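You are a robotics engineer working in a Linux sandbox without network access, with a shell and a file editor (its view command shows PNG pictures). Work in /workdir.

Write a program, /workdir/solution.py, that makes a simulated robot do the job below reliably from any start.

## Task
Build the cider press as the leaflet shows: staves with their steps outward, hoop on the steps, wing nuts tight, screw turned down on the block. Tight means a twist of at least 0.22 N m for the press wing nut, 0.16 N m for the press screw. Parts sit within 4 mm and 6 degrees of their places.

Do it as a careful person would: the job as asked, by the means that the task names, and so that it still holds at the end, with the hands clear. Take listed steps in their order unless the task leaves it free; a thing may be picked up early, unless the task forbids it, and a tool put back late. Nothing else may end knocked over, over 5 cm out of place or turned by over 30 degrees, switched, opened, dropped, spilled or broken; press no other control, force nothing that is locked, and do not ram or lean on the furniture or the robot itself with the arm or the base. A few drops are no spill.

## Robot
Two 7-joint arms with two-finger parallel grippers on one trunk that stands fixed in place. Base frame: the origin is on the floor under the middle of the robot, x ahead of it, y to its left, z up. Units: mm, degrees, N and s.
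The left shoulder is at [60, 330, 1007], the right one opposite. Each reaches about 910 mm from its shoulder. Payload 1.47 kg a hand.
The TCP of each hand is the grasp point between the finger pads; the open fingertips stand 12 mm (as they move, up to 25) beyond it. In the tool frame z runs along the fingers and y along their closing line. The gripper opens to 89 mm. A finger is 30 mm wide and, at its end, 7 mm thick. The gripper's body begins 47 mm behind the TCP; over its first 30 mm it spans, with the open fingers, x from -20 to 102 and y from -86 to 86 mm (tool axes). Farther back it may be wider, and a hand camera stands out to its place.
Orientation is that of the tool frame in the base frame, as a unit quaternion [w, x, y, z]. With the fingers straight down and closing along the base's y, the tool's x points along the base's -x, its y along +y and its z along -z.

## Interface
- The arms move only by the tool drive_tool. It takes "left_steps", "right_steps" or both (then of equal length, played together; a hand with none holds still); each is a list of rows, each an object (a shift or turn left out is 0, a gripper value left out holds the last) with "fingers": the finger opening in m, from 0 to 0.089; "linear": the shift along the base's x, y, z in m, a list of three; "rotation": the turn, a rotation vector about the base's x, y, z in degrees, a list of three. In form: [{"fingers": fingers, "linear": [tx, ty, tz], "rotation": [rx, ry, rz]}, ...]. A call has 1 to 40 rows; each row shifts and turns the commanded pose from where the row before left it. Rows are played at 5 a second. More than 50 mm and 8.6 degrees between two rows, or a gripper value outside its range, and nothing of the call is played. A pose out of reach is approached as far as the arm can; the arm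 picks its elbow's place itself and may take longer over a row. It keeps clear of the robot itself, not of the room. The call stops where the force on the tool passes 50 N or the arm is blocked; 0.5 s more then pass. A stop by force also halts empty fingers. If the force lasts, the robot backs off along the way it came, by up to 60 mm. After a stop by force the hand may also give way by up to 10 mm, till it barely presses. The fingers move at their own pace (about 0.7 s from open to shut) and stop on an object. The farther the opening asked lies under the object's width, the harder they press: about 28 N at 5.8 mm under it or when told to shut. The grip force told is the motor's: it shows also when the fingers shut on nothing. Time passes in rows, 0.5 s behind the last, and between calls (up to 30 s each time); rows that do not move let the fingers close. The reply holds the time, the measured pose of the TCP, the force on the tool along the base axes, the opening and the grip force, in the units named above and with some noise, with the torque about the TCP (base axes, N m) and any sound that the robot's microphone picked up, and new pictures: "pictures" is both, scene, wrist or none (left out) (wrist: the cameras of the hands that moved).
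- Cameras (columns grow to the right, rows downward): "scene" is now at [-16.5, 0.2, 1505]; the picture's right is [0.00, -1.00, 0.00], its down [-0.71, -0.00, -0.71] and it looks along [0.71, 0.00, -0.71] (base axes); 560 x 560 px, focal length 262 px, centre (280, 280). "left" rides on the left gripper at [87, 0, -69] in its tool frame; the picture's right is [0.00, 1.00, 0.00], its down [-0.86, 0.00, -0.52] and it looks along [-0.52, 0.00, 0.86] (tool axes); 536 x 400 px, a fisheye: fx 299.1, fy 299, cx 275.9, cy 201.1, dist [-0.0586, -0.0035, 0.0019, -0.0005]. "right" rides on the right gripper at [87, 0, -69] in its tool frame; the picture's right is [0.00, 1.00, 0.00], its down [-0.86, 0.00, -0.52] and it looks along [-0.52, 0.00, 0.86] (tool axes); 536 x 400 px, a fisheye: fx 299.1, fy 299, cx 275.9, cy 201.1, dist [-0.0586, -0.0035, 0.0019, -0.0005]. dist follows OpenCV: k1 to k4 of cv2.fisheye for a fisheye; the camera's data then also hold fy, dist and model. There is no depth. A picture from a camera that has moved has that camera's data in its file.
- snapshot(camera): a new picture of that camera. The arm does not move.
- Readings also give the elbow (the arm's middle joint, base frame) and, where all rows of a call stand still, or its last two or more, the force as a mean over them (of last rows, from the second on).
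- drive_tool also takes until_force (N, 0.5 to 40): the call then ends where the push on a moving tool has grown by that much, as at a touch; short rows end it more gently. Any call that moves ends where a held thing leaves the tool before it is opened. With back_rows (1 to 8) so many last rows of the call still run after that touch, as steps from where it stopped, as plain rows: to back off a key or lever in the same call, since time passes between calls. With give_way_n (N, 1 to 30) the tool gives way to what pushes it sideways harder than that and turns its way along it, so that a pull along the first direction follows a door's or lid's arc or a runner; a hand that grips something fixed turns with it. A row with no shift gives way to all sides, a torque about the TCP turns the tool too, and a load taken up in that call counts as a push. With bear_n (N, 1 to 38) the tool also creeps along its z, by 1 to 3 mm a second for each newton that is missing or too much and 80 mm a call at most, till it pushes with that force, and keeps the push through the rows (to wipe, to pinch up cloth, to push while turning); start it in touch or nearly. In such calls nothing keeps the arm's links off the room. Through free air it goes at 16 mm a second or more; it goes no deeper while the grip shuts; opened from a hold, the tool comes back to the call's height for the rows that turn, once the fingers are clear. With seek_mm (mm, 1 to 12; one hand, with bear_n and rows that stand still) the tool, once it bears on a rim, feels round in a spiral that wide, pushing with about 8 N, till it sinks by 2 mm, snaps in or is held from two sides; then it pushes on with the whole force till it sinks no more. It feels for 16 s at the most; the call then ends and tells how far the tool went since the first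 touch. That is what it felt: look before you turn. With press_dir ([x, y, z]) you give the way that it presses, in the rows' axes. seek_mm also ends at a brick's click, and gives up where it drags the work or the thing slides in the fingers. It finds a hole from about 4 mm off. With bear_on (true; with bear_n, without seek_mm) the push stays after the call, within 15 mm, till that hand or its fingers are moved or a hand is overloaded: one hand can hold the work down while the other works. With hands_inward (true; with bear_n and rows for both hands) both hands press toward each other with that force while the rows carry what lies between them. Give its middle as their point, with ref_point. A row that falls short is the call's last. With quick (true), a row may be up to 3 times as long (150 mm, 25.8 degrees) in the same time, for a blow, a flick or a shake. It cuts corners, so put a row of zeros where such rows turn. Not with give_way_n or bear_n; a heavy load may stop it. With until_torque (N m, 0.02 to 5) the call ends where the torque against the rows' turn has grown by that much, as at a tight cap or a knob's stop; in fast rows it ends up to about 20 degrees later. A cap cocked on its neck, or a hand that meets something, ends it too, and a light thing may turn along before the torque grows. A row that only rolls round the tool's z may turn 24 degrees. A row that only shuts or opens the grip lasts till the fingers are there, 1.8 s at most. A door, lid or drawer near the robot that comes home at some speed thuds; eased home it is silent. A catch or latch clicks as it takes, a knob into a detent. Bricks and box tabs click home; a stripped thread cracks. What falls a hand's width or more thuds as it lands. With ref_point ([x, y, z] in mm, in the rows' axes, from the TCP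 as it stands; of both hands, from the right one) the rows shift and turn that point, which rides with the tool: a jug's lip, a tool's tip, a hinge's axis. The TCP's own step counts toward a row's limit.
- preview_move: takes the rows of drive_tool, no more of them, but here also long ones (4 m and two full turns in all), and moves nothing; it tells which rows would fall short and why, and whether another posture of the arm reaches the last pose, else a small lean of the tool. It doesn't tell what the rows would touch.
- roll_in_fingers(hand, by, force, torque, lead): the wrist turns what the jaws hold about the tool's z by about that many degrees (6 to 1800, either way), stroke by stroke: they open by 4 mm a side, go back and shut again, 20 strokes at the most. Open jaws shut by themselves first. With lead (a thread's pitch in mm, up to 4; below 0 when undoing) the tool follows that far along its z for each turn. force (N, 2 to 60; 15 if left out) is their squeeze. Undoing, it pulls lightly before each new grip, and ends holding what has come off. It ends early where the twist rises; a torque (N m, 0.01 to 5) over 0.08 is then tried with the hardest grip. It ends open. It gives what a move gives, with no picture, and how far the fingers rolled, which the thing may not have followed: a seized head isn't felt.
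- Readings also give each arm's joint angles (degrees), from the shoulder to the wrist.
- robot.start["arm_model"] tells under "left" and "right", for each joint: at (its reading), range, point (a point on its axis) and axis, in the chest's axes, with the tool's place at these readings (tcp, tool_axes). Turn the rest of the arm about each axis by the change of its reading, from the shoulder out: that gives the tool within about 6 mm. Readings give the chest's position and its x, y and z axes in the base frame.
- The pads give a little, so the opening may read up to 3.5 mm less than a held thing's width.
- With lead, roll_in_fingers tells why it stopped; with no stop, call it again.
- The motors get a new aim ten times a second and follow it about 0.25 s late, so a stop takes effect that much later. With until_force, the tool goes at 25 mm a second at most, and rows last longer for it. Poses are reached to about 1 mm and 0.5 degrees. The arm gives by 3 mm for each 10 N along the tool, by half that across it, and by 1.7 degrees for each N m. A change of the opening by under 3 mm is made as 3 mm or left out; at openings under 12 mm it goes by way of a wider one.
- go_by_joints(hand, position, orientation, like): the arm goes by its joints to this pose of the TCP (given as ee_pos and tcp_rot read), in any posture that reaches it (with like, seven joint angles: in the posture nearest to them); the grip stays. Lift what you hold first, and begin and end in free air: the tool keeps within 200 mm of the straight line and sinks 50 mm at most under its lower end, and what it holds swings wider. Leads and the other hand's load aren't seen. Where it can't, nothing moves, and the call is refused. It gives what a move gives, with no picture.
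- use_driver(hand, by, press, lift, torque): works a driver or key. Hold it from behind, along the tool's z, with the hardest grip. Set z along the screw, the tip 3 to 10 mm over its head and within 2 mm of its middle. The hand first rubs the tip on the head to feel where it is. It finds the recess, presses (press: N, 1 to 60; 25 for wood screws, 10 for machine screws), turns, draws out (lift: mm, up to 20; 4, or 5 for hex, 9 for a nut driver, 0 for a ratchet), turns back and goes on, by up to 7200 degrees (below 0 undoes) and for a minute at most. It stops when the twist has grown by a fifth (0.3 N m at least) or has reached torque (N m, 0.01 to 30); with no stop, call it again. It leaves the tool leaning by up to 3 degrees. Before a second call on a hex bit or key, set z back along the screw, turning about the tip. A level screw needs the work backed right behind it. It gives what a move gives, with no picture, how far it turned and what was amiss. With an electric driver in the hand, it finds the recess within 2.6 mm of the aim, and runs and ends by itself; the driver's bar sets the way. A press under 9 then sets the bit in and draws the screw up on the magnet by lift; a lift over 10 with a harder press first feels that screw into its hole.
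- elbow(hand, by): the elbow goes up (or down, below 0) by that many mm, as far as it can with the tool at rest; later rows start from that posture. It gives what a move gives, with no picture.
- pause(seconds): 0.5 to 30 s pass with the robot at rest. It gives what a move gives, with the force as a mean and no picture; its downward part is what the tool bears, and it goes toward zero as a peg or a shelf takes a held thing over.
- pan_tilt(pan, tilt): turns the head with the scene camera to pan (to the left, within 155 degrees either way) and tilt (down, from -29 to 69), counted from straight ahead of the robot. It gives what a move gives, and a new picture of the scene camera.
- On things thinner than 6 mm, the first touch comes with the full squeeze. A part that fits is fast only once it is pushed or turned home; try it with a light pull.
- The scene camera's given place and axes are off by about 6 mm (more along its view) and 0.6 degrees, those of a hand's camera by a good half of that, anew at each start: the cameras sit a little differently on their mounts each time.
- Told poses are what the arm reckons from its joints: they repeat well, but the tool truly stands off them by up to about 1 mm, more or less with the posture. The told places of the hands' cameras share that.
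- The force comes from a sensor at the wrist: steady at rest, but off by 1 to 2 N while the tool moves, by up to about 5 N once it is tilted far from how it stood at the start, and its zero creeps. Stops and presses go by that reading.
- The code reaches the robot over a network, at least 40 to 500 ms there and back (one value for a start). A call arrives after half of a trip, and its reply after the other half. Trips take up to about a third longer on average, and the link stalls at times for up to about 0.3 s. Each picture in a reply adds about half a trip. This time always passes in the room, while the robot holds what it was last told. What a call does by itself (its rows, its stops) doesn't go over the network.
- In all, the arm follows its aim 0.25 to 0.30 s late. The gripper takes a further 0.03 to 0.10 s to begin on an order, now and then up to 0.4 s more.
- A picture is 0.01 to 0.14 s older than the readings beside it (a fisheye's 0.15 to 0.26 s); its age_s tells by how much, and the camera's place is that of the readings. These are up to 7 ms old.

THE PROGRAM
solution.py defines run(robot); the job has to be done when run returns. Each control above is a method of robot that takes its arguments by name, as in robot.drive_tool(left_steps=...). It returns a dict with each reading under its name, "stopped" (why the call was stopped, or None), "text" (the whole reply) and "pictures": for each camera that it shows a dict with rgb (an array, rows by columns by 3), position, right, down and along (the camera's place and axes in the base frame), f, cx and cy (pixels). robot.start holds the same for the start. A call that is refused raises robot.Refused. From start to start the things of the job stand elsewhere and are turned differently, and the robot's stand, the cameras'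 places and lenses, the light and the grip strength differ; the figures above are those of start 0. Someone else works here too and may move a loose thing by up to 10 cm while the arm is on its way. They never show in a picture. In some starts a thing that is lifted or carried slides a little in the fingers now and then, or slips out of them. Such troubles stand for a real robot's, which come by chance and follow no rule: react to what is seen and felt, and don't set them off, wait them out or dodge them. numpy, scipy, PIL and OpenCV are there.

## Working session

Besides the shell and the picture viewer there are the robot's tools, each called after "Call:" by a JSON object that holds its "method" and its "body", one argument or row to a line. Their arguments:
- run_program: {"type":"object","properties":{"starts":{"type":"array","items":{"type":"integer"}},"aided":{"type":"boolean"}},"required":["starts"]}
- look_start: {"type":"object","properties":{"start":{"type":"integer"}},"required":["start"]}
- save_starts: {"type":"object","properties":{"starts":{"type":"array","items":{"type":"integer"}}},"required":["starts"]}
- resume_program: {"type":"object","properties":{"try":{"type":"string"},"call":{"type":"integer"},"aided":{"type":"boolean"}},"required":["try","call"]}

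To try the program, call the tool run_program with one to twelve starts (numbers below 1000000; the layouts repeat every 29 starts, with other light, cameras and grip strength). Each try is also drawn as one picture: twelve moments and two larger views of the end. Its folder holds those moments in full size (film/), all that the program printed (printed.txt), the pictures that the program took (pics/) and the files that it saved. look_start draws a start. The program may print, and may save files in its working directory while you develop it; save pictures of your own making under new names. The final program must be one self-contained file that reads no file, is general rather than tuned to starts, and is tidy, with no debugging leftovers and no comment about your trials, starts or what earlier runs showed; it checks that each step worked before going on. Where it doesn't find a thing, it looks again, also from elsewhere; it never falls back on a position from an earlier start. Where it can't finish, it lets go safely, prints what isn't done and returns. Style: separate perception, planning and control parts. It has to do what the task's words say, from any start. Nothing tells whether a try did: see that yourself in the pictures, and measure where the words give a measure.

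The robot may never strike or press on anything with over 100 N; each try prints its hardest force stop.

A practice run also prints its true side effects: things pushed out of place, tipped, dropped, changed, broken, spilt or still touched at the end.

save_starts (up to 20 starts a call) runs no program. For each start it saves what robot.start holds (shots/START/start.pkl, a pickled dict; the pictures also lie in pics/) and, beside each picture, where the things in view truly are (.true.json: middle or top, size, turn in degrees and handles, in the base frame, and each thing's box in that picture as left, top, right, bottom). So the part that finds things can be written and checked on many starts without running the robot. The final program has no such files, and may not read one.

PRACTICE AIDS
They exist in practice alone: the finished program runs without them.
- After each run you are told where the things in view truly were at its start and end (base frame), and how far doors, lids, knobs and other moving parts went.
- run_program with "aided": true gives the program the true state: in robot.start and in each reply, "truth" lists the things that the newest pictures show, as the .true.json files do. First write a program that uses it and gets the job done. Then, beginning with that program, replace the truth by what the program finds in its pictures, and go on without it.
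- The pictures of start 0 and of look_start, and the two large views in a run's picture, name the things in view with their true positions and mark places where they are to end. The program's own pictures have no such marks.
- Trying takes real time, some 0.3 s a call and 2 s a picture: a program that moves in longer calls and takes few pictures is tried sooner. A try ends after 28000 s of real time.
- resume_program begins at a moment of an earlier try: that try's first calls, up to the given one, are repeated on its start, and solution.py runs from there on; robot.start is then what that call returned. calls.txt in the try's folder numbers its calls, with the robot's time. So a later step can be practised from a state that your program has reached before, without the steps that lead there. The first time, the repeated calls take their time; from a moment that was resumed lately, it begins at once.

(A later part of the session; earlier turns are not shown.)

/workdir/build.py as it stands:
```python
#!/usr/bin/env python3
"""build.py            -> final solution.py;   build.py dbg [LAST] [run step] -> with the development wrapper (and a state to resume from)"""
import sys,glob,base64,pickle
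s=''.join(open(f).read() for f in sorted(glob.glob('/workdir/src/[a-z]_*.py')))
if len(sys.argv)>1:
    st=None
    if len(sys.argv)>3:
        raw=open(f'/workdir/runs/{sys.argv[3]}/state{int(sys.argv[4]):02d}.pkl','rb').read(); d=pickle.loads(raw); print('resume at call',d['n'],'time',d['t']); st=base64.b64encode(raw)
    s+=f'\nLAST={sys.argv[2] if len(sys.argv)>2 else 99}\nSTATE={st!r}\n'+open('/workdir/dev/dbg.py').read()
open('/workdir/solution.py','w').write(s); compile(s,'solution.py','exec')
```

```bash
cd /workdir && wc -l src/*.py dev/dbg.py build.py
```

```text
  245 src/a_geometry.py
   86 src/b_shapes.py
  238 src/c_camera.py
   54 src/d_calibrate.py
  101 src/e_search.py
   91 src/f_bench.py
  367 src/g_planning.py
  102 src/h_control.py
  332 src/i_job.py
   83 dev/dbg.py
   10 build.py
 1709 total
```

```bash
cd /workdir && cat src/a_geometry.py src/b_shapes.py
```

```text
"""Build the cider press: staves, hoop, block, crossbeam, collars, wing nuts and screw.

The file has five parts: geometry, the shapes of the parts, perception, planning and control.
Lengths are in mm, angles in degrees, and a pose is a 4 x 4 matrix in the robot's base frame.
"""
import copy
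import functools
import itertools

import cv2
import numpy as np
from scipy.ndimage import distance_transform_edt
from scipy.spatial.transform import Rotation

# ======================================================================================
# Geometry
# ======================================================================================

UP = np.array([0.0, 0.0, 1.0])


def shift(x=0.0, y=0.0, z=0.0):
    pose = np.eye(4)
    pose[:3, 3] = x, y, z
    return pose


def spin(x=0.0, y=0.0, z=0.0):
    """The turn by a rotation vector in degrees."""
    pose = np.eye(4)
    pose[:3, :3] = cv2.Rodrigues(np.radians([x, y, z], dtype=float))[0]
    return pose


def inverse(pose):
    back = np.eye(4)
    back[:3, :3] = pose[:3, :3].T
    back[:3, 3] = -pose[:3, :3].T @ pose[:3, 3]
    return back


def carry(pose, points):
    return np.asarray(points, float) @ pose[:3, :3].T + pose[:3, 3]


def moved(pose, by):
    """The pose shifted along the base axes."""
    return shift(*by) @ pose


def nudged(pose, step, about=None):
    """The pose shifted by step[:3] and turned by step[3:] about a point, along the base axes."""
    about = pose[:3, 3] if about is None else np.asarray(about, float)
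    return shift(*(about + step[:3])) @ spin(*step[3:]) @ shift(*-about) @ pose


def turn_between(a, b):
    """Rotation vector, in base axes, that takes the axes of pose a to those of pose b."""
    return Rotation.from_matrix(b[:3, :3] @ a[:3, :3].T).as_rotvec(degrees=True)


def blend(a, b, share):
    return nudged(a, share * np.r_[b[:3, 3] - a[:3, 3], turn_between(a, b)])


def heading(pose):
    return np.degrees(np.arctan2(pose[1, 0], pose[0, 0]))


def lean(pose):
    """Angle between the pose's z axis and the vertical."""
    return np.degrees(np.arccos(np.clip(pose[2, 2], -1, 1)))


def wrap(angle, period=360):
    return (angle + period / 2) % period - period / 2


def toward(angle):
    return np.array([np.cos(np.radians(angle)), np.sin(np.radians(angle)), 0.0])


def spaced(half, step):
    """Middles of equal pieces, about one step long, of the stretch from -half to half."""
    count = max(1, int(round(2 * half / step)))
    return ((np.arange(count) + 0.5) / count * 2 - 1) * half


class Box:
    """A cuboid between given limits along the axes of the frame `at`."""

    def __init__(self, x, y, z, stuff, at=np.eye(4)):
        limits = np.array([x, y, z], float)
        self.half = np.abs(limits[:, 1] - limits[:, 0]) / 2
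        self.pose = at @ shift(*limits.mean(1))
        self.stuff = stuff

    def distance(self, points):
        over = np.abs(points) - self.half
        return np.linalg.norm(np.maximum(over, 0), axis=-1) + np.minimum(over.max(-1), 0)

    def hit(self, eye, rays):
        """How far along each ray the body begins (infinite for a miss)."""
        rays = np.where(np.abs(rays) < 1e-9, 1e-9, rays)
        a, b = (-self.half - eye) / rays, (self.half - eye) / rays
        near, far = np.minimum(a, b).max(-1), np.maximum(a, b).min(-1)
        return np.where((near < far) & (near > 0), near, np.inf)

    def edges(self, eye, step):
        """Points on the edges, with the edges' directions."""
        points, along = [], []
        for axis in range(3):
            run = spaced(self.half[axis], step)
            for signs in itertools.product((-1, 1), repeat=2):
                corner = np.insert(np.array(signs, float), axis, 0) * self.half
                points.append(corner + np.outer(run, np.eye(3)[axis]))
                along.append(np.tile(np.eye(3)[axis], (len(run), 1)))
        return np.vstack(points), np.vstack(along)

    def skin(self, step):
        axes = [np.linspace(-h, h, int(2 * h / step) + 2) for h in self.half]
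        grid = np.stack(np.meshgrid(*axes), -1).reshape(-1, 3)
        return grid[self.distance(grid) > -1e-6]


class Tube:
    """A cylinder, with or without a bore, along the z axis of the frame `at`."""

    def __init__(self, radius, z, stuff, bore=0.0, at=np.eye(4)):
        self.radius, self.bore, self.stuff = radius, bore, stuff
        self.half = np.array([radius, radius, abs(z[1] - z[0]) / 2])
        self.pose = at @ shift(z=np.mean(z))

    def distance(self, points):
        r = np.hypot(points[..., 0], points[..., 1])
        side = np.maximum(r - self.radius, self.bore - r) if self.bore else r - self.radius
        end = np.abs(points[..., 2]) - self.half[2]
        return np.hypot(np.maximum(side, 0), np.maximum(end, 0)) + np.minimum(np.maximum(side, end), 0)

    def hit(self, eye, rays):
        rise = np.where(np.abs(rays[:, 2]) < 1e-9, 1e-9, rays[:, 2])
        far = (np.sign(eye[2]) * self.half[2] - eye[2]) / rise
        r = np.linalg.norm(eye[:2] + far[:, None] * rays[:, :2], axis=1)
        near = np.where((far > 0) & (r <= self.radius) & (r >= self.bore), far, np.inf)
        a, b = (rays[:, :2] ** 2).sum(1) + 1e-12, rays[:, :2] @ eye[:2]
        for radius, sign in ((self.radius, -1), (self.bore, 1)):
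            root = b * b - a * (eye[:2] @ eye[:2] - radius ** 2)
            far = (-b + sign * np.sqrt(np.maximum(root, 0))) / a
            on_wall = (root > 0) & (far > 0) & (np.abs(eye[2] + far * rise) <= self.half[2])
            near = np.where(on_wall, np.minimum(near, far), near)
        return near

    def circle(self, radius, step):
        angle = np.pi * spaced(1, min(step / (np.pi * radius), 0.1))
        return np.column_stack([np.cos(angle), np.sin(angle), 0 * angle])

    def edges(self, eye, step):
        """Points on the rims and on the two outlines as seen from the eye."""
        points, along = [], []
        for radius in filter(None, (self.radius, self.bore)):
            ring = self.circle(radius, step)
            for z in (-self.half[2], self.half[2]):
                points.append(radius * ring + z * UP)
                along.append(np.cross(UP, ring))
        away = np.hypot(eye[0], eye[1])
        if away > 1.5 * self.radius:
            run = spaced(self.half[2], step)
            for sign in (-1, 1):
                angle = np.degrees(np.arctan2(eye[1], eye[0]) + sign * np.arccos(self.radius / away))
                points.append(self.radius * toward(angle) + np.outer(run, UP))
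                along.append(np.tile(UP, (len(run), 1)))
        return np.vstack(points), np.vstack(along)

    def skin(self, step):
        levels = np.linspace(-self.half[2], self.half[2], int(2 * self.half[2] / step) + 2)
        points = [self.radius * self.circle(self.radius, step) + z * UP for z in levels]
        for radius in np.arange(self.bore or step / 2, self.radius, step):
            points += [radius * self.circle(radius, step) + z * UP for z in levels[[0, -1]]]
        return np.vstack(points)


class Shape:
    """A rigid body made of boxes and tubes.

    Of a plain one a camera sees only the outline. A turn about z by the period leaves it as it was.
    """

    def __init__(self, *pieces, plain=False, period=360):
        self.pieces, self.plain, self.period = pieces, plain, period
        self.into = [inverse(piece.pose) for piece in pieces]
        corners = np.array([carry(piece.pose, piece.half * list(itertools.product((-1, 1), repeat=3))) for piece in pieces])
        self.lows, self.highs = corners.min(1), corners.max(1)
        self.middle, self.extent = (self.highs.max(0) + self.lows.min(0)) / 2, (self.highs.max(0) - self.lows.min(0)) / 2
        self.size = np.linalg.norm(corners - self.middle, axis=-1).max()
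        self.skins = {}

    def skin(self, step=6.0):
        """Points all over the surface, about one step apart, and up to twice that on large pieces."""
        if step not in self.skins:
            points = np.vstack([carry(piece.pose, piece.skin(step * np.clip(np.median(piece.half) / 15, 1, 2)))
                                for piece in self.pieces])
            self.skins[step] = points[self.distance(points) > -1]
        return self.skins[step]

    def gap(self, points, far):
        """Distance to the nearest of the points, or `far` if none is nearer."""
        points = points[(np.abs(points - self.middle) < self.extent + max(far, 0)).all(1)]
        if len(points):
            apart = np.maximum(points.min(0) - self.highs, self.lows - points.max(0)).max(1)
            for k in np.argsort(apart):
                if apart[k] < max(far, 0):
                    far = min(far, self.pieces[k].distance(carry(self.into[k], points)).min())
        return far

    def placed(self, pose):
        """The pieces, set at a pose, to build a larger shape from."""
        pieces = [copy.copy(piece) for piece in self.pieces]
        for piece in pieces:
            piece.pose = pose @ piece.pose
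        return pieces

    def distance(self, points):
        return np.min([piece.distance(carry(into, points)) for piece, into in zip(self.pieces, self.into)], axis=0)

    def hit(self, eye, rays):
        """Distance to the body along each of the unit rays, and what it is made of there."""
        depth, stuff = np.full(len(rays), np.inf), np.full(len(rays), '', object)
        to_middle = self.middle - eye
        close = np.flatnonzero(to_middle @ to_middle - (rays @ to_middle) ** 2 < self.size ** 2)
        if len(close):
            each = np.array([piece.hit(carry(into, eye), rays[close] @ into[:3, :3].T)
                             for piece, into in zip(self.pieces, self.into)])
            depth[close] = each.min(0)
            stuff[close] = np.array([piece.stuff for piece in self.pieces], object)[each.argmin(0)]
        return depth, stuff

    def edges(self, eye, step):
        """Points and directions of the edges; pieces of no stuff take up room but show none."""
        points, along = [], []
        for piece, into in zip(self.pieces, self.into):
            if piece.stuff:
                p, d = piece.edges(carry(into, eye), step)
                points.append(carry(piece.pose, p))
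                along.append(d @ piece.pose[:3, :3].T)
        return np.vstack(points), np.vstack(along)


# ======================================================================================
# Shapes: each part has its origin in the middle of its underside, with z up
# ======================================================================================

def both(half):
    return -half, half


ROUND = 1       # the period of a shape that is alike all round
TRAY, SLOT_FLOOR, SLOT_RING = 40.0, 20.0, 70.0
POST_SPAN, SHOULDER, POST_TOP = 122.0, 190.0, 242.0
STAVE_HEIGHT, STEP_HEIGHT = 120.0, 96.0

PRESS = Shape(
    Box(both(99), both(144), (0, 19), 'red'),
    Tube(92, (19, TRAY - 0.1), None),
    Box((-119, -88), both(12), (25, TRAY), None),
    *[Box((62.35, 77.65), both(14.6), (TRAY - 0.2, TRAY), 'dark', spin(z=a)) for a in range(0, 360, 30)],
    *[Tube(radius, z, stuff, at=shift(y=side * POST_SPAN)) for side in (-1, 1)
      for radius, z, stuff in ((8.5, (19, SHOULDER), None), (5, (SHOULDER, POST_TOP), 'steel'))], period=180)
STAVE = Shape(Box(both(7), both(14), (0, STEP_HEIGHT), 'wood'),
              Box((-7, 1), both(14), (STEP_HEIGHT, STAVE_HEIGHT), 'wood'))
RACK = Shape(Box(both(68), both(54), (0, 20), 'wood'))
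HOOP = Shape(Tube(77, (0, 22), 'dark', bore=73.6),
             Box(both(6.6), (76, 102), (1, 22), 'dark'), Box(both(6.6), (-102, -76), (1, 22), 'dark'), period=180)
BLOCK = Shape(Tube(59, (0, 16), 'wood'), Tube(18, (16, 126), 'wood'), Tube(13.8, (126, 130), 'steel'), period=ROUND)
BEAM = Shape(Box(both(17.9), both(142), (0, 26), 'red'),
             Tube(12.9, (25.9, 26.1), 'brass', bore=6.9), Tube(6.9, (25.9, 26.1), 'dark'),
             *[Tube(5.8, (25.9, 26.1), 'dark', at=shift(y=side * POST_SPAN)) for side in (-1, 1)], period=180)
COLLAR = Shape(Tube(13, (0, 8), 'brass', bore=5.6), period=ROUND)
NUT = Shape(Tube(9, (0, 10), 'steel', bore=5.3),
            Box((8.8, 19), both(1.9), (4, 23.6), 'steel'), Box((-19, -8.8), both(1.9), (4, 23.6), 'steel'),
            period=180)
SCREW = Shape(Tube(5.9, (0, 87), 'steel'), Tube(10.9, (87, 105), 'dark'),
              Tube(6.4, both(35.7), 'dark', at=shift(z=96) @ spin(y=90)), period=180)
STAND = Shape(Tube(30, (0, 5.3), 'wood'), Tube(18, (5.3, 42), 'wood'), period=ROUND)
LEAFLET = Shape(Box((0, 2), both(210), (0, 301), 'print', spin(y=28.8)), Box((0, 191), both(210), (0, 2), 'print'))

IN_RACK = [(RACK, shift())] + [(STAVE, shift(x, y, 6)) for x in (46, 0, -46) for y in (-26, 26)]
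IN_STAND = [(STAND, shift()), (SCREW, shift(z=9))]
FULL_RACK = Shape(*[piece for shape, at in IN_RACK for piece in shape.placed(at)])
FULL_STAND = Shape(*[piece for shape, at in IN_STAND for piece in shape.placed(at)], period=180)
CONTENTS = {FULL_RACK: IN_RACK, FULL_STAND: IN_STAND}


def fingertip(opening):
    """How far the fingertips stand beyond the TCP; they swing on links of 55 mm."""
    return np.sqrt(55 ** 2 - (opening / 2 - 9) ** 2) - 29.9


def gripper(opening):
    """The hand in the tool frame."""
    return gripper_in_whole_mm(round(opening))


@functools.lru_cache(maxsize=None)
def gripper_in_whole_mm(opening):
    gap, tip = opening / 2, fingertip(opening)
    pieces = [Box((-22, 28), both(44), (-95, -47), None), Box((-33, 36), both(15), (-155, -85), None),
              Box((-55, -26), both(17.5), (-118, -83), None), Box((28, 73), both(6), (-130, -90), None),
              Tube(55, (-280, -155), None)]
    for side in (-1, 1):
        pieces += [Tube(27, (-85, -47), None, at=shift(2, side * 24)), Tube(35, (-155, -85), None, at=shift(1, side * 14)),
                   Box(both(15), (side * gap, side * (gap + 7)), (tip - 45, tip), 'dark'),
                   Box(both(15), (side * (gap + 2), side * (gap + 13)), (tip - 50, tip - 12), None),
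                   Box(both(16), (side * (gap + 2), side * (gap + 30)), (tip - 72, tip - 40), None),
                   Box(both(9), (side * 20, side * (56 + gap * 0.67)), (-75, -34), None)]
    return Shape(*pieces)


def fingers(opening):
    """The ends of the two fingers, as the hand's camera sees them."""
    gap, tip = opening / 2, fingertip(opening)
    pieces = [Box(both(20), both(90), (-90, tip - 38), None)]
    for side in (-1, 1):
        pieces += [Box((-15, 13), (side * gap, side * (gap + 2)), (tip - 36, tip - 1.9), 'dark'),
                   Box(both(15), (side * (gap + 2), side * (gap + 7.5)), (tip - 15, tip - 2.2), 'dark'),
                   Box(both(15), (side * (gap + 2), side * (gap + 12)), (tip - 38, tip - 15), None)]
    return Shape(*pieces, plain=True)


@functools.lru_cache(maxsize=None)
def whole_hand(opening):
    return Shape(*gripper(opening).pieces, Box((73, 105), both(15), (-95, -65), None))
```

```bash
cd /workdir && cat src/c_camera.py src/d_calibrate.py src/e_search.py
```

```text
# ======================================================================================
# Perception: pictures, and fitting a shape's edges to them
# ======================================================================================

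GAMMA = 2.2
WORK_AREA = ((470, 1010), (-600, 600))      # the stretch of x and y that the arms can work in


class Mount:
    """What is learnt about one camera: its error of place and its colour cast."""

    def __init__(self):
        self.told = np.eye(4)       # the camera in the tool frame, as the robot tells it
        self.error = np.eye(4)      # the true camera in the frame of the told one
        self.table = None           # the table's colour


class Picture:
    """One picture with its lens and its place."""

    def __init__(self, data, mount, opening=None):
        self.light = cv2.GaussianBlur((np.asarray(data['rgb'], np.float32) / 255) ** GAMMA, (0, 0), 0.6)
        self.mount, self.opening = mount, opening
        self.told = shift(*data['position'])
        axes = np.column_stack([data['right'], data['down'], data['along']])
        self.told[:3, :3] = Rotation.from_matrix(axes).as_matrix()
        self.focal = np.array([data['f'], data.get('fy', data['f'])])
        self.centre = np.array([data['cx'], data['cy']])
        self.fisheye = data.get('dist') if data.get('model') == 'fisheye' else None
        self.size = np.array(self.light.shape[1::-1])
        self._colours = None

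    @property
    def pose(self):
        return self.told @ self.mount.error

    @property
    def tool(self):
        return self.told @ inverse(self.mount.told)

    def lens(self, points):
        """Pixels of points that are given in the camera's frame."""
        if self.fisheye is None:
            return points[..., :2] / np.maximum(points[..., 2:], 1) * self.focal + self.centre
        off = np.hypot(points[..., 0], points[..., 1]) + 1e-9
        angle = np.minimum(np.arctan2(off, points[..., 2]), 1.5)
        bent = angle * np.polyval([*self.fisheye[::-1], 1], angle ** 2)
        return points[..., :2] * (bent / off)[..., None] * self.focal + self.centre

    def project(self, points):
        return self.lens(carry(inverse(self.pose), points))

    def rays(self, pixels):
        """Unit rays through pixels, in the camera's frame."""
        flat = (pixels - self.centre) / self.focal
        bent = np.linalg.norm(flat, axis=-1, keepdims=True) + 1e-9
        angle = np.arctan(bent) if self.fisheye is None else bent
        for _ in range(0 if self.fisheye is None else 6):
            angle = bent / np.polyval([*self.fisheye[::-1], 1], angle ** 2)
        return np.concatenate([flat / bent * np.sin(angle), np.cos(angle)], -1)

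    def shows(self, pixels, border=4):
        inside = ((pixels > border) & (pixels < self.size - 1 - border)).all(-1)
        return inside if self.fisheye is None else inside & (np.linalg.norm(pixels - self.size / 2, axis=-1) < 285)

    def hand(self):
        """The camera's own gripper, as a (shape, pose) in the way of its view."""
        return [] if self.opening is None else [(gripper(self.opening), self.tool)]

    def tints(self):
        """Per pixel: the log ratios of red and blue to green, and the log brightness."""
        logs = np.log(self.light + 0.004) / GAMMA
        return np.dstack([logs[..., 0] - logs[..., 1], logs[..., 2] - logs[..., 1], logs.mean(-1)])

    def free(self, blockers=()):
        """Per pixel: 1 where neither the hand nor one of the blockers covers the view."""
        pace = 4
        grid = np.stack(np.meshgrid(*[np.arange(0.0, n + pace, pace) for n in self.size]), -1)
        rays = self.rays(grid).reshape(-1, 3)
        free = self.shows(grid, -2 * pace).ravel()
        for shape, pose in [*self.hand(), *blockers]:
            back = inverse(pose) @ self.pose
            free[free] = np.isinf(shape.hit(back[:3, 3], rays[free] @ back[:3, :3].T)[0])
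        free = cv2.erode(free.reshape(grid.shape[:2]).astype(np.float32), np.ones((3, 3)))
        return np.kron(free, np.ones((pace, pace), np.float32))[pace // 2:, pace // 2:][:self.size[1], :self.size[0]]

    def colours(self):
        """How much each pixel looks like each stuff, from 0 to 1."""
        if self._colours is None:
            red, blue, bright = np.moveaxis(self.tints() - np.float32([*self.mount.table, 0]), -1, 0)
            table = ramp(np.hypot(red, 0.7 * blue), 0.1, 0.05)
            around = [cv2.resize(cv2.GaussianBlur(cv2.resize(a, None, fx=0.25, fy=0.25, interpolation=cv2.INTER_AREA),
                                                  (0, 0), 10), tuple(self.size))
                      for a in ((table + 1e-3) * bright, table + 1e-3)]
            bright = bright - around[0] / around[1]
            painted = ramp(red + 1.3 * blue, 0.3, 0.5) * ramp(red, 0.35, 0.55)
            warm = ramp(red, 0.1, 0.2) * ramp(blue - 0.15 * red, -0.07, -0.2) * (1 - painted)
            plain = (1 - warm) * (1 - painted)
            grey = np.clip(red + blue, 0, 0.4)
            dark = np.maximum(ramp(0.8 * grey - bright, 0.6, 0.9), ramp(grey, 0.1, 0.2) * ramp(bright, 0.1, -0.1))
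            steel = np.maximum(ramp(bright + 0.7 * grey, 0.3, 0.5), 0.7 * ramp(grey, 0.1, 0.2))
            self._colours = {'table': table, 'print': 1 - table, 'wood': warm, 'brass': warm, 'red': painted,
                             'dark': plain * dark, 'steel': plain * steel}
        return self._colours


def ramp(value, none, full):
    return np.clip((value - none) / (full - none), 0, 1)


def sample(image, pixels):
    pixels = pixels.astype(np.float32)
    return cv2.remap(image, pixels[..., 0], pixels[..., 1], cv2.INTER_LINEAR, borderMode=cv2.BORDER_REPLICATE)


class Outline:
    """The edges of a shape that one picture should show, and where they are found in it."""
    PACE = 0.5

    def __init__(self, picture, shape, pose, blockers=(), spacing=2.5):
        self.picture = picture
        local = inverse(picture.pose) @ pose
        eye = inverse(local)[:3, 3]
        points, along = shape.edges(eye, spacing * np.linalg.norm(eye - shape.middle) / picture.focal[0])
        self.points, self.along = points, along
        pixels, normal, length = self.project(local)
        far = np.linalg.norm(points - eye, axis=1)
        rays = picture.rays(np.vstack([pixels + k * normal for k in (0, -0.7, 0.7, -2.5, 2.5)]))
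        count = len(points)
        depth, stuff = (a.reshape(3, count) for a in shape.hit(eye, rays[:3 * count] @ local[:3, :3]))
        depth = np.minimum(depth, 1e5)
        crease = np.abs(depth[1] + depth[2] - 2 * far) > 0.25 * far / picture.focal[0]
        crease = depth[1:].max(0) == 1e5 if shape.plain else crease | (stuff[1] != stuff[2])
        keep = (depth[0] > far - 0.5) & crease & picture.shows(pixels)
        keep &= length * far > 0.08 * picture.focal[0]
        for other, other_pose in blockers:
            back = inverse(other_pose) @ picture.pose
            hidden = other.hit(back[:3, 3], rays[3 * count:] @ back[:3, :3].T)[0].reshape(2, count)
            keep &= hidden.min(0) > far - 6
        self.keep = keep
        self.points, self.along = points[keep], along[keep]
        self.found = self.normal = np.zeros((keep.sum(), 2))
        self.strength = np.zeros(keep.sum())

    def project(self, local):
        """Pixels, edge normals and pixels per mm of edge, for a pose in the camera's frame."""
        pixels = self.picture.lens(carry(local, self.points))
        run = (self.picture.lens(carry(local, self.points + 0.1 * self.along)) - pixels) / 0.1
        length = np.linalg.norm(run, axis=1) + 1e-9
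        return pixels, run[:, ::-1] * [1, -1] / length[:, None], length

    def scan(self, local, reach):
        """Colour contrast along each edge normal, out to `reach` pixels either way."""
        self.found, self.normal, _ = self.project(local)
        steps = np.arange(-reach - 0.5, reach + 0.51, self.PACE)
        lines = self.found[:, None] + steps[:, None] * self.normal[:, None]
        run = self.normal[:, None, ::-1] * [1, -1]
        light = sum(sample(self.picture.light, lines + k * run) for k in (-1, 0, 1)) / 3
        slope = np.linalg.norm(light[:, 2:] - light[:, :-2], axis=-1)
        return slope * 100 / GAMMA / (light.mean((1, 2))[:, None] + 0.15 ** GAMMA * 2)

    def match(self, local, reach):
        """Moves each edge point onto the clearest edge near it."""
        slope = self.scan(local, reach)
        steps = np.arange(-reach, reach + 0.01, self.PACE)[1:-1]
        before, here, after = slope[:, :-2], slope[:, 1:-1], slope[:, 2:]
        peak = (here > before) & (here >= after)
        best = (peak * np.sqrt(here) * np.exp(-1.5 * (steps / reach) ** 2)).argmax(1)
        before, here, after, peak = (a[np.arange(len(best)), best] for a in (before, here, after, peak))
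        fine = np.clip((before - after) / np.minimum(2 * (before - 2 * here + after), -1e-6), -1, 1)
        self.found = self.found + (steps[best] + self.PACE * fine)[:, None] * self.normal
        self.strength = peak * np.clip((here - 3) / 9, 0, 1)

    def misses(self, local):
        return ((self.picture.lens(carry(local, self.points)) - self.found) * self.normal).sum(1)


class Fit:
    """Finds the numbers x for which outlines lie best on their pictures' edges.

    place(x) gives each outline's pose in its camera's frame, and spread is how far from 0
    each number is expected to lie.
    """

    def __init__(self, outlines, place, spread):
        self.used = [k for k, outline in enumerate(outlines) if len(outline.points) > 3]
        self.outlines, self.place = outlines, place
        self.spread = np.array(spread, float)
        self.x, self.error = np.zeros(len(spread)), self.spread
        self.support = self.count = 0

    def each(self, x):
        poses = self.place(x)
        return [(self.outlines[k], poses[k]) for k in self.used]

    def misses(self, x):
        return np.concatenate([outline.misses(pose) for outline, pose in self.each(x)])

    def slopes(self):
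        here = self.misses(self.x)
        return here, np.column_stack([(self.misses(self.x + 0.01 * unit) - here) / 0.01
                                      for unit in np.eye(len(self.x))])

    def search(self, reach=14):
        """Tries many values within the spread for the one with most contrast under the edges."""
        if self.used:
            contrast = np.vstack([outline.scan(pose, reach) for outline, pose in self.each(self.x)])
            contrast = np.sqrt(np.minimum(contrast, 30))
            slopes = self.slopes()[1]
            some = np.arange(0, len(slopes), 1 + len(slopes) // 400)
            dice, best = np.random.default_rng(0), np.zeros(len(self.x))
            for share in (1.0, 0.3):
                tries = np.vstack([best, best + dice.normal(size=(2500, len(best))) * self.spread * share])
                at = np.rint((tries @ slopes[some].T + reach) / Outline.PACE).astype(int)
                score = contrast[some, np.clip(at, 0, contrast.shape[1] - 1)].mean(1)
                best = tries[(score - 0.02 * ((tries / self.spread) ** 2).sum(1)).argmax()]
            self.x = self.x + best
        return self

    def settle(self, reaches=(3, 2.5, 2, 2)):
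        """Robust least squares; a reach of 0 keeps the edges that were matched before."""
        for reach in reaches if self.used else ():
            for outline, pose in self.each(self.x) if reach else ():
                outline.match(pose, reach)
            strength = np.concatenate([self.outlines[k].strength for k in self.used])
            misses, slopes = self.slopes()
            step = np.zeros(len(self.x))
            for scale in (2.0, 1.0, 0.6, 0.6):
                weight = strength / (1 + ((misses + slopes @ step) / scale) ** 2)
                normal = slopes.T @ (slopes * weight[:, None]) + np.diag(self.spread ** -2)
                step = -np.linalg.solve(normal, slopes.T @ (weight * misses) + self.x / self.spread ** 2)
            self.x = self.x + step
            self.error = np.sqrt(np.diag(np.linalg.inv(normal)))
            self.count = len(strength)
            self.support = np.mean(strength * (np.abs(misses + slopes @ step) < 0.9))
        return self


def learn_table_colour(pictures, height):
    """Most of the table top is bare, so its commonest tint is its own."""
    spots = np.array([[x, y, height] for x in np.arange(*WORK_AREA[0], 8) for y in np.arange(*WORK_AREA[1], 8)])
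    for mount in {id(p.mount): p.mount for p in pictures}.values():
        views = [(p, p.project(spots)) for p in pictures if p.mount is mount]
        tints = [sample(p.tints()[..., :2], pixels[None])[0] for p, pixels in views]
        seen = [p.shows(pixels) & (sample(p.free(), pixels[None])[0] > 0.5) for p, pixels in views]
        weight = np.concatenate([(1 / np.maximum(sum(seen), 1))[shown] for shown in seen])
        tints = np.vstack([tint[shown] for tint, shown in zip(tints, seen)])
        near = np.linalg.norm(tints[::len(tints) // 200, None] - tints, axis=-1) < 0.06
        mount.table = np.median(tints[near[(near @ weight).argmax()]], axis=0)


def small_move(x):
    return shift(*x[:3]) @ spin(*x[3:6])


def calibrate(pictures, press):
    """Finds the hand cameras' errors of place, and with them the true pose of the press.

    Each picture shows the press, which stands still, and the fingers, which ride with the camera.
    """
    mounts = list({id(p.mount): p.mount for p in pictures}.values())
    on_press, on_hand = [], []
    for picture in pictures:
        back = inverse(picture.pose)
        for group, shape, pose, blockers, spread, enough in (
                (on_press, PRESS, press, picture.hand(), [4, 4, 4, 0.4, 0.4, 0.4], 200),
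                (on_hand, fingers(picture.opening), picture.tool, [], [3, 3, 3, 0.05, 0.05, 0.05], 60)):
            outline = Outline(picture, shape, pose, blockers)
            fit = Fit([outline], lambda x: [back @ nudged(pose, x)], spread).search(reach=28).settle()
            if fit.support > 0.6 and fit.count > enough:
                group.append(outline)
    if any(sum(o.picture.mount is mount for o in group) < 2 for mount in mounts for group in (on_press, on_hand)):
        return None

    def unpack(x):
        errors = {id(m): small_move(x[4 + 6 * k:]) for k, m in enumerate(mounts)}
        return nudged(press, np.r_[x[:3], 0, 0, x[3]]), errors, x[4 + 6 * len(mounts):].reshape(-1, 3)

    def place(x):
        pose, errors, wobble = unpack(x)
        return ([inverse(moved(o.picture.told, w) @ errors[id(o.picture.mount)]) @ pose
                 for o, w in zip(on_press, wobble)]
                + [inverse(o.picture.mount.told @ errors[id(o.picture.mount)]) for o in on_hand])

    spread = [30, 30, 30, 10] + [5, 5, 5, 0.6, 0.6, 0.6] * len(mounts) + [0.15] * 3 * len(on_press)
    fit = Fit(on_press + on_hand, place, spread).settle((0, 0, 0, 0))
    pose, errors, _ = unpack(fit.x)
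    for mount in mounts:
        mount.error = errors[id(mount)]
    return pose


# ======================================================================================
# Perception: finding things
# ======================================================================================

def agreement(pictures, shape, pose, blockers):
    """How well the pictures show the shape's colours where it would be, from 0 to 1."""
    points = carry(pose, shape.skin(round(2 + shape.size / 12)))
    values = [np.zeros(1)]
    for picture in pictures:
        pixels, eye = picture.project(points), picture.pose[:3, 3]
        rays = (points - eye) / np.linalg.norm(points - eye, axis=1, keepdims=True)
        hits = [other.hit(carry(inverse(at), eye), rays @ at[:3, :3])
                for other, at in [(shape, pose), *picture.hand(), *blockers]]
        depth, stuff = hits[0]
        shown = picture.shows(pixels) & (depth <= np.min([hit[0] for hit in hits], axis=0))
        values += [sample(image, pixels[None])[0][shown & (stuff == name)] for name, image in picture.colours().items()]
    return np.concatenate(values).mean()


class Sighting:
    """A shape's pose, improved from a guess by fitting its edges to pictures.

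    The spread tells how far off the guess may be: three shifts and three turns along `axes`.
    """

    def __init__(self, pictures, shape, guess, spread, blockers, axes=np.eye(4)):
        axes = shift(*carry(guess, shape.middle) - axes[:3, 3]) @ axes
        spread, self.pose = np.array(spread, float), guess
        backs = [inverse(picture.pose) @ axes for picture in pictures]
        near = min(np.linalg.norm(back[:3, 3]) for back in backs)
        reach = np.clip(2.5 * 300 / near * (spread[:3].max() + np.radians(spread[3:].max()) * shape.size), 4, 40)
        for first in (True, False):
            start = inverse(axes) @ self.pose
            outlines = [Outline(picture, shape, self.pose, [*picture.hand(), *blockers]) for picture in pictures]
            fit = Fit(outlines, lambda x: [back @ small_move(x) @ start for back in backs], spread)
            fit.search(round(reach)).settle() if first else fit.settle((2, 2))
            self.pose = axes @ small_move(fit.x) @ start
        self.support, self.count, self.error = fit.support, fit.count, fit.error
        self.agreement = agreement(pictures, shape, self.pose, blockers)
        self.quality = self.support * self.agreement * min(1, self.count / 20)


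def probes(shape, rest, cell):
    """Points that tell a resting shape from what is round it: rows of x, y, z and weight for each stuff."""
    half = np.ceil((shape.size + np.linalg.norm(carry(rest, shape.middle)[:2])) / cell) + 6
    side = np.arange(-half, half + 1) * cell
    spots = np.stack(np.meshgrid(side, side, [0.0]), -1).reshape(-1, 3)
    sky = 1e5 * UP
    depth, stuff = shape.hit(carry(inverse(rest), sky), (spots - sky) / sky[2] @ rest[:3, :3])
    inside = np.isfinite(depth)
    storey = max(10, 4 * cell)
    spots[inside, 2] = storey * np.round((sky[2] - depth[inside]) / storey)
    away, nearest = distance_transform_edt(~inside.reshape(len(side), -1), return_indices=True)
    spots[:, 2] = spots[:, 2].reshape(away.shape)[tuple(nearest)].ravel()
    band = (away.ravel() > 1) & (away.ravel() < 4.5)
    names = [name for name in sorted(set(stuff[inside]) - {None})]
    share = {name: np.mean(stuff[inside] == name) for name in names}
    found = {name: np.column_stack([spots, (stuff == name) / inside.sum()])[inside & (stuff == name)] for name in names}
    main = max(share, key=share.get)
    found[main] = np.vstack([found[main], np.column_stack([spots, band / -band.sum()])[band]])
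    return found


def overhead(pictures, masks, grid, stuff):
    """How much each of the points in a grid looks like a stuff; near and steep views count most."""
    total, weights = 0.0, 1e-3
    for picture, mask in zip(pictures, masks):
        pixels, line = picture.project(grid), picture.pose[:3, 3] - grid
        weight = sample(mask, pixels) * picture.shows(pixels) * (300 * line[..., 2] / (line ** 2).sum(-1)) ** 4
        total, weights = total + weight * sample(picture.colours()[stuff], pixels), weights + weight
    return np.float32(total / weights)


def proposals(pictures, shape, rest, area, blockers, count):
    """The likeliest poses for a shape that lies as in `rest`, but anywhere in the area and turned any way."""
    cell = np.clip(shape.size / 25, 1.5, 5)
    marks = probes(shape, shift(z=-rest[2, 3]) @ rest, cell)
    half = int(max(np.linalg.norm(rows[:, :2], axis=1).max() for rows in marks.values()) / cell) + 2
    xs, ys = (np.arange(low - half * cell, high + half * cell, cell) for low, high in area)
    grid = np.stack(np.meshgrid(xs, ys, [rest[2, 3]], indexing='ij'), -1)[:, :, 0]
    masks = [picture.free(blockers) for picture in pictures]
    layers = [(overhead(pictures, masks, grid + z * UP, stuff), rows[rows[:, 2] == z])
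              for stuff, rows in marks.items() for z in np.unique(rows[:, 2])
              if np.abs(rows[rows[:, 2] == z, 3]).sum() > 0.03]
    turns = np.arange(0, shape.period, 7.5)
    scores = np.zeros((len(turns), len(xs) - 2 * half, len(ys) - 2 * half), np.float32)
    for score, turn in zip(scores, turns):
        for image, rows in layers:
            kernel = np.zeros((2 * half + 1, 2 * half + 1), np.float32)
            at = np.rint(carry(spin(z=turn), rows[:, :3]) / cell).astype(int) + half
            np.add.at(kernel, (at[:, 0], at[:, 1]), rows[:, 3])
            score += cv2.matchTemplate(image, kernel, cv2.TM_CCORR)
    found = []
    for _ in range(count):
        k, i, j = np.unravel_index(scores.argmax(), scores.shape)
        found.append((scores[k, i, j], shift(xs[i + half], ys[j + half]) @ spin(z=turns[k]) @ rest))
        alike = np.abs(wrap(turns - turns[k], shape.period)) < 25
        scores[alike, max(i - 4, 0):i + 5, max(j - 4, 0):j + 5] = -1
    return found
```

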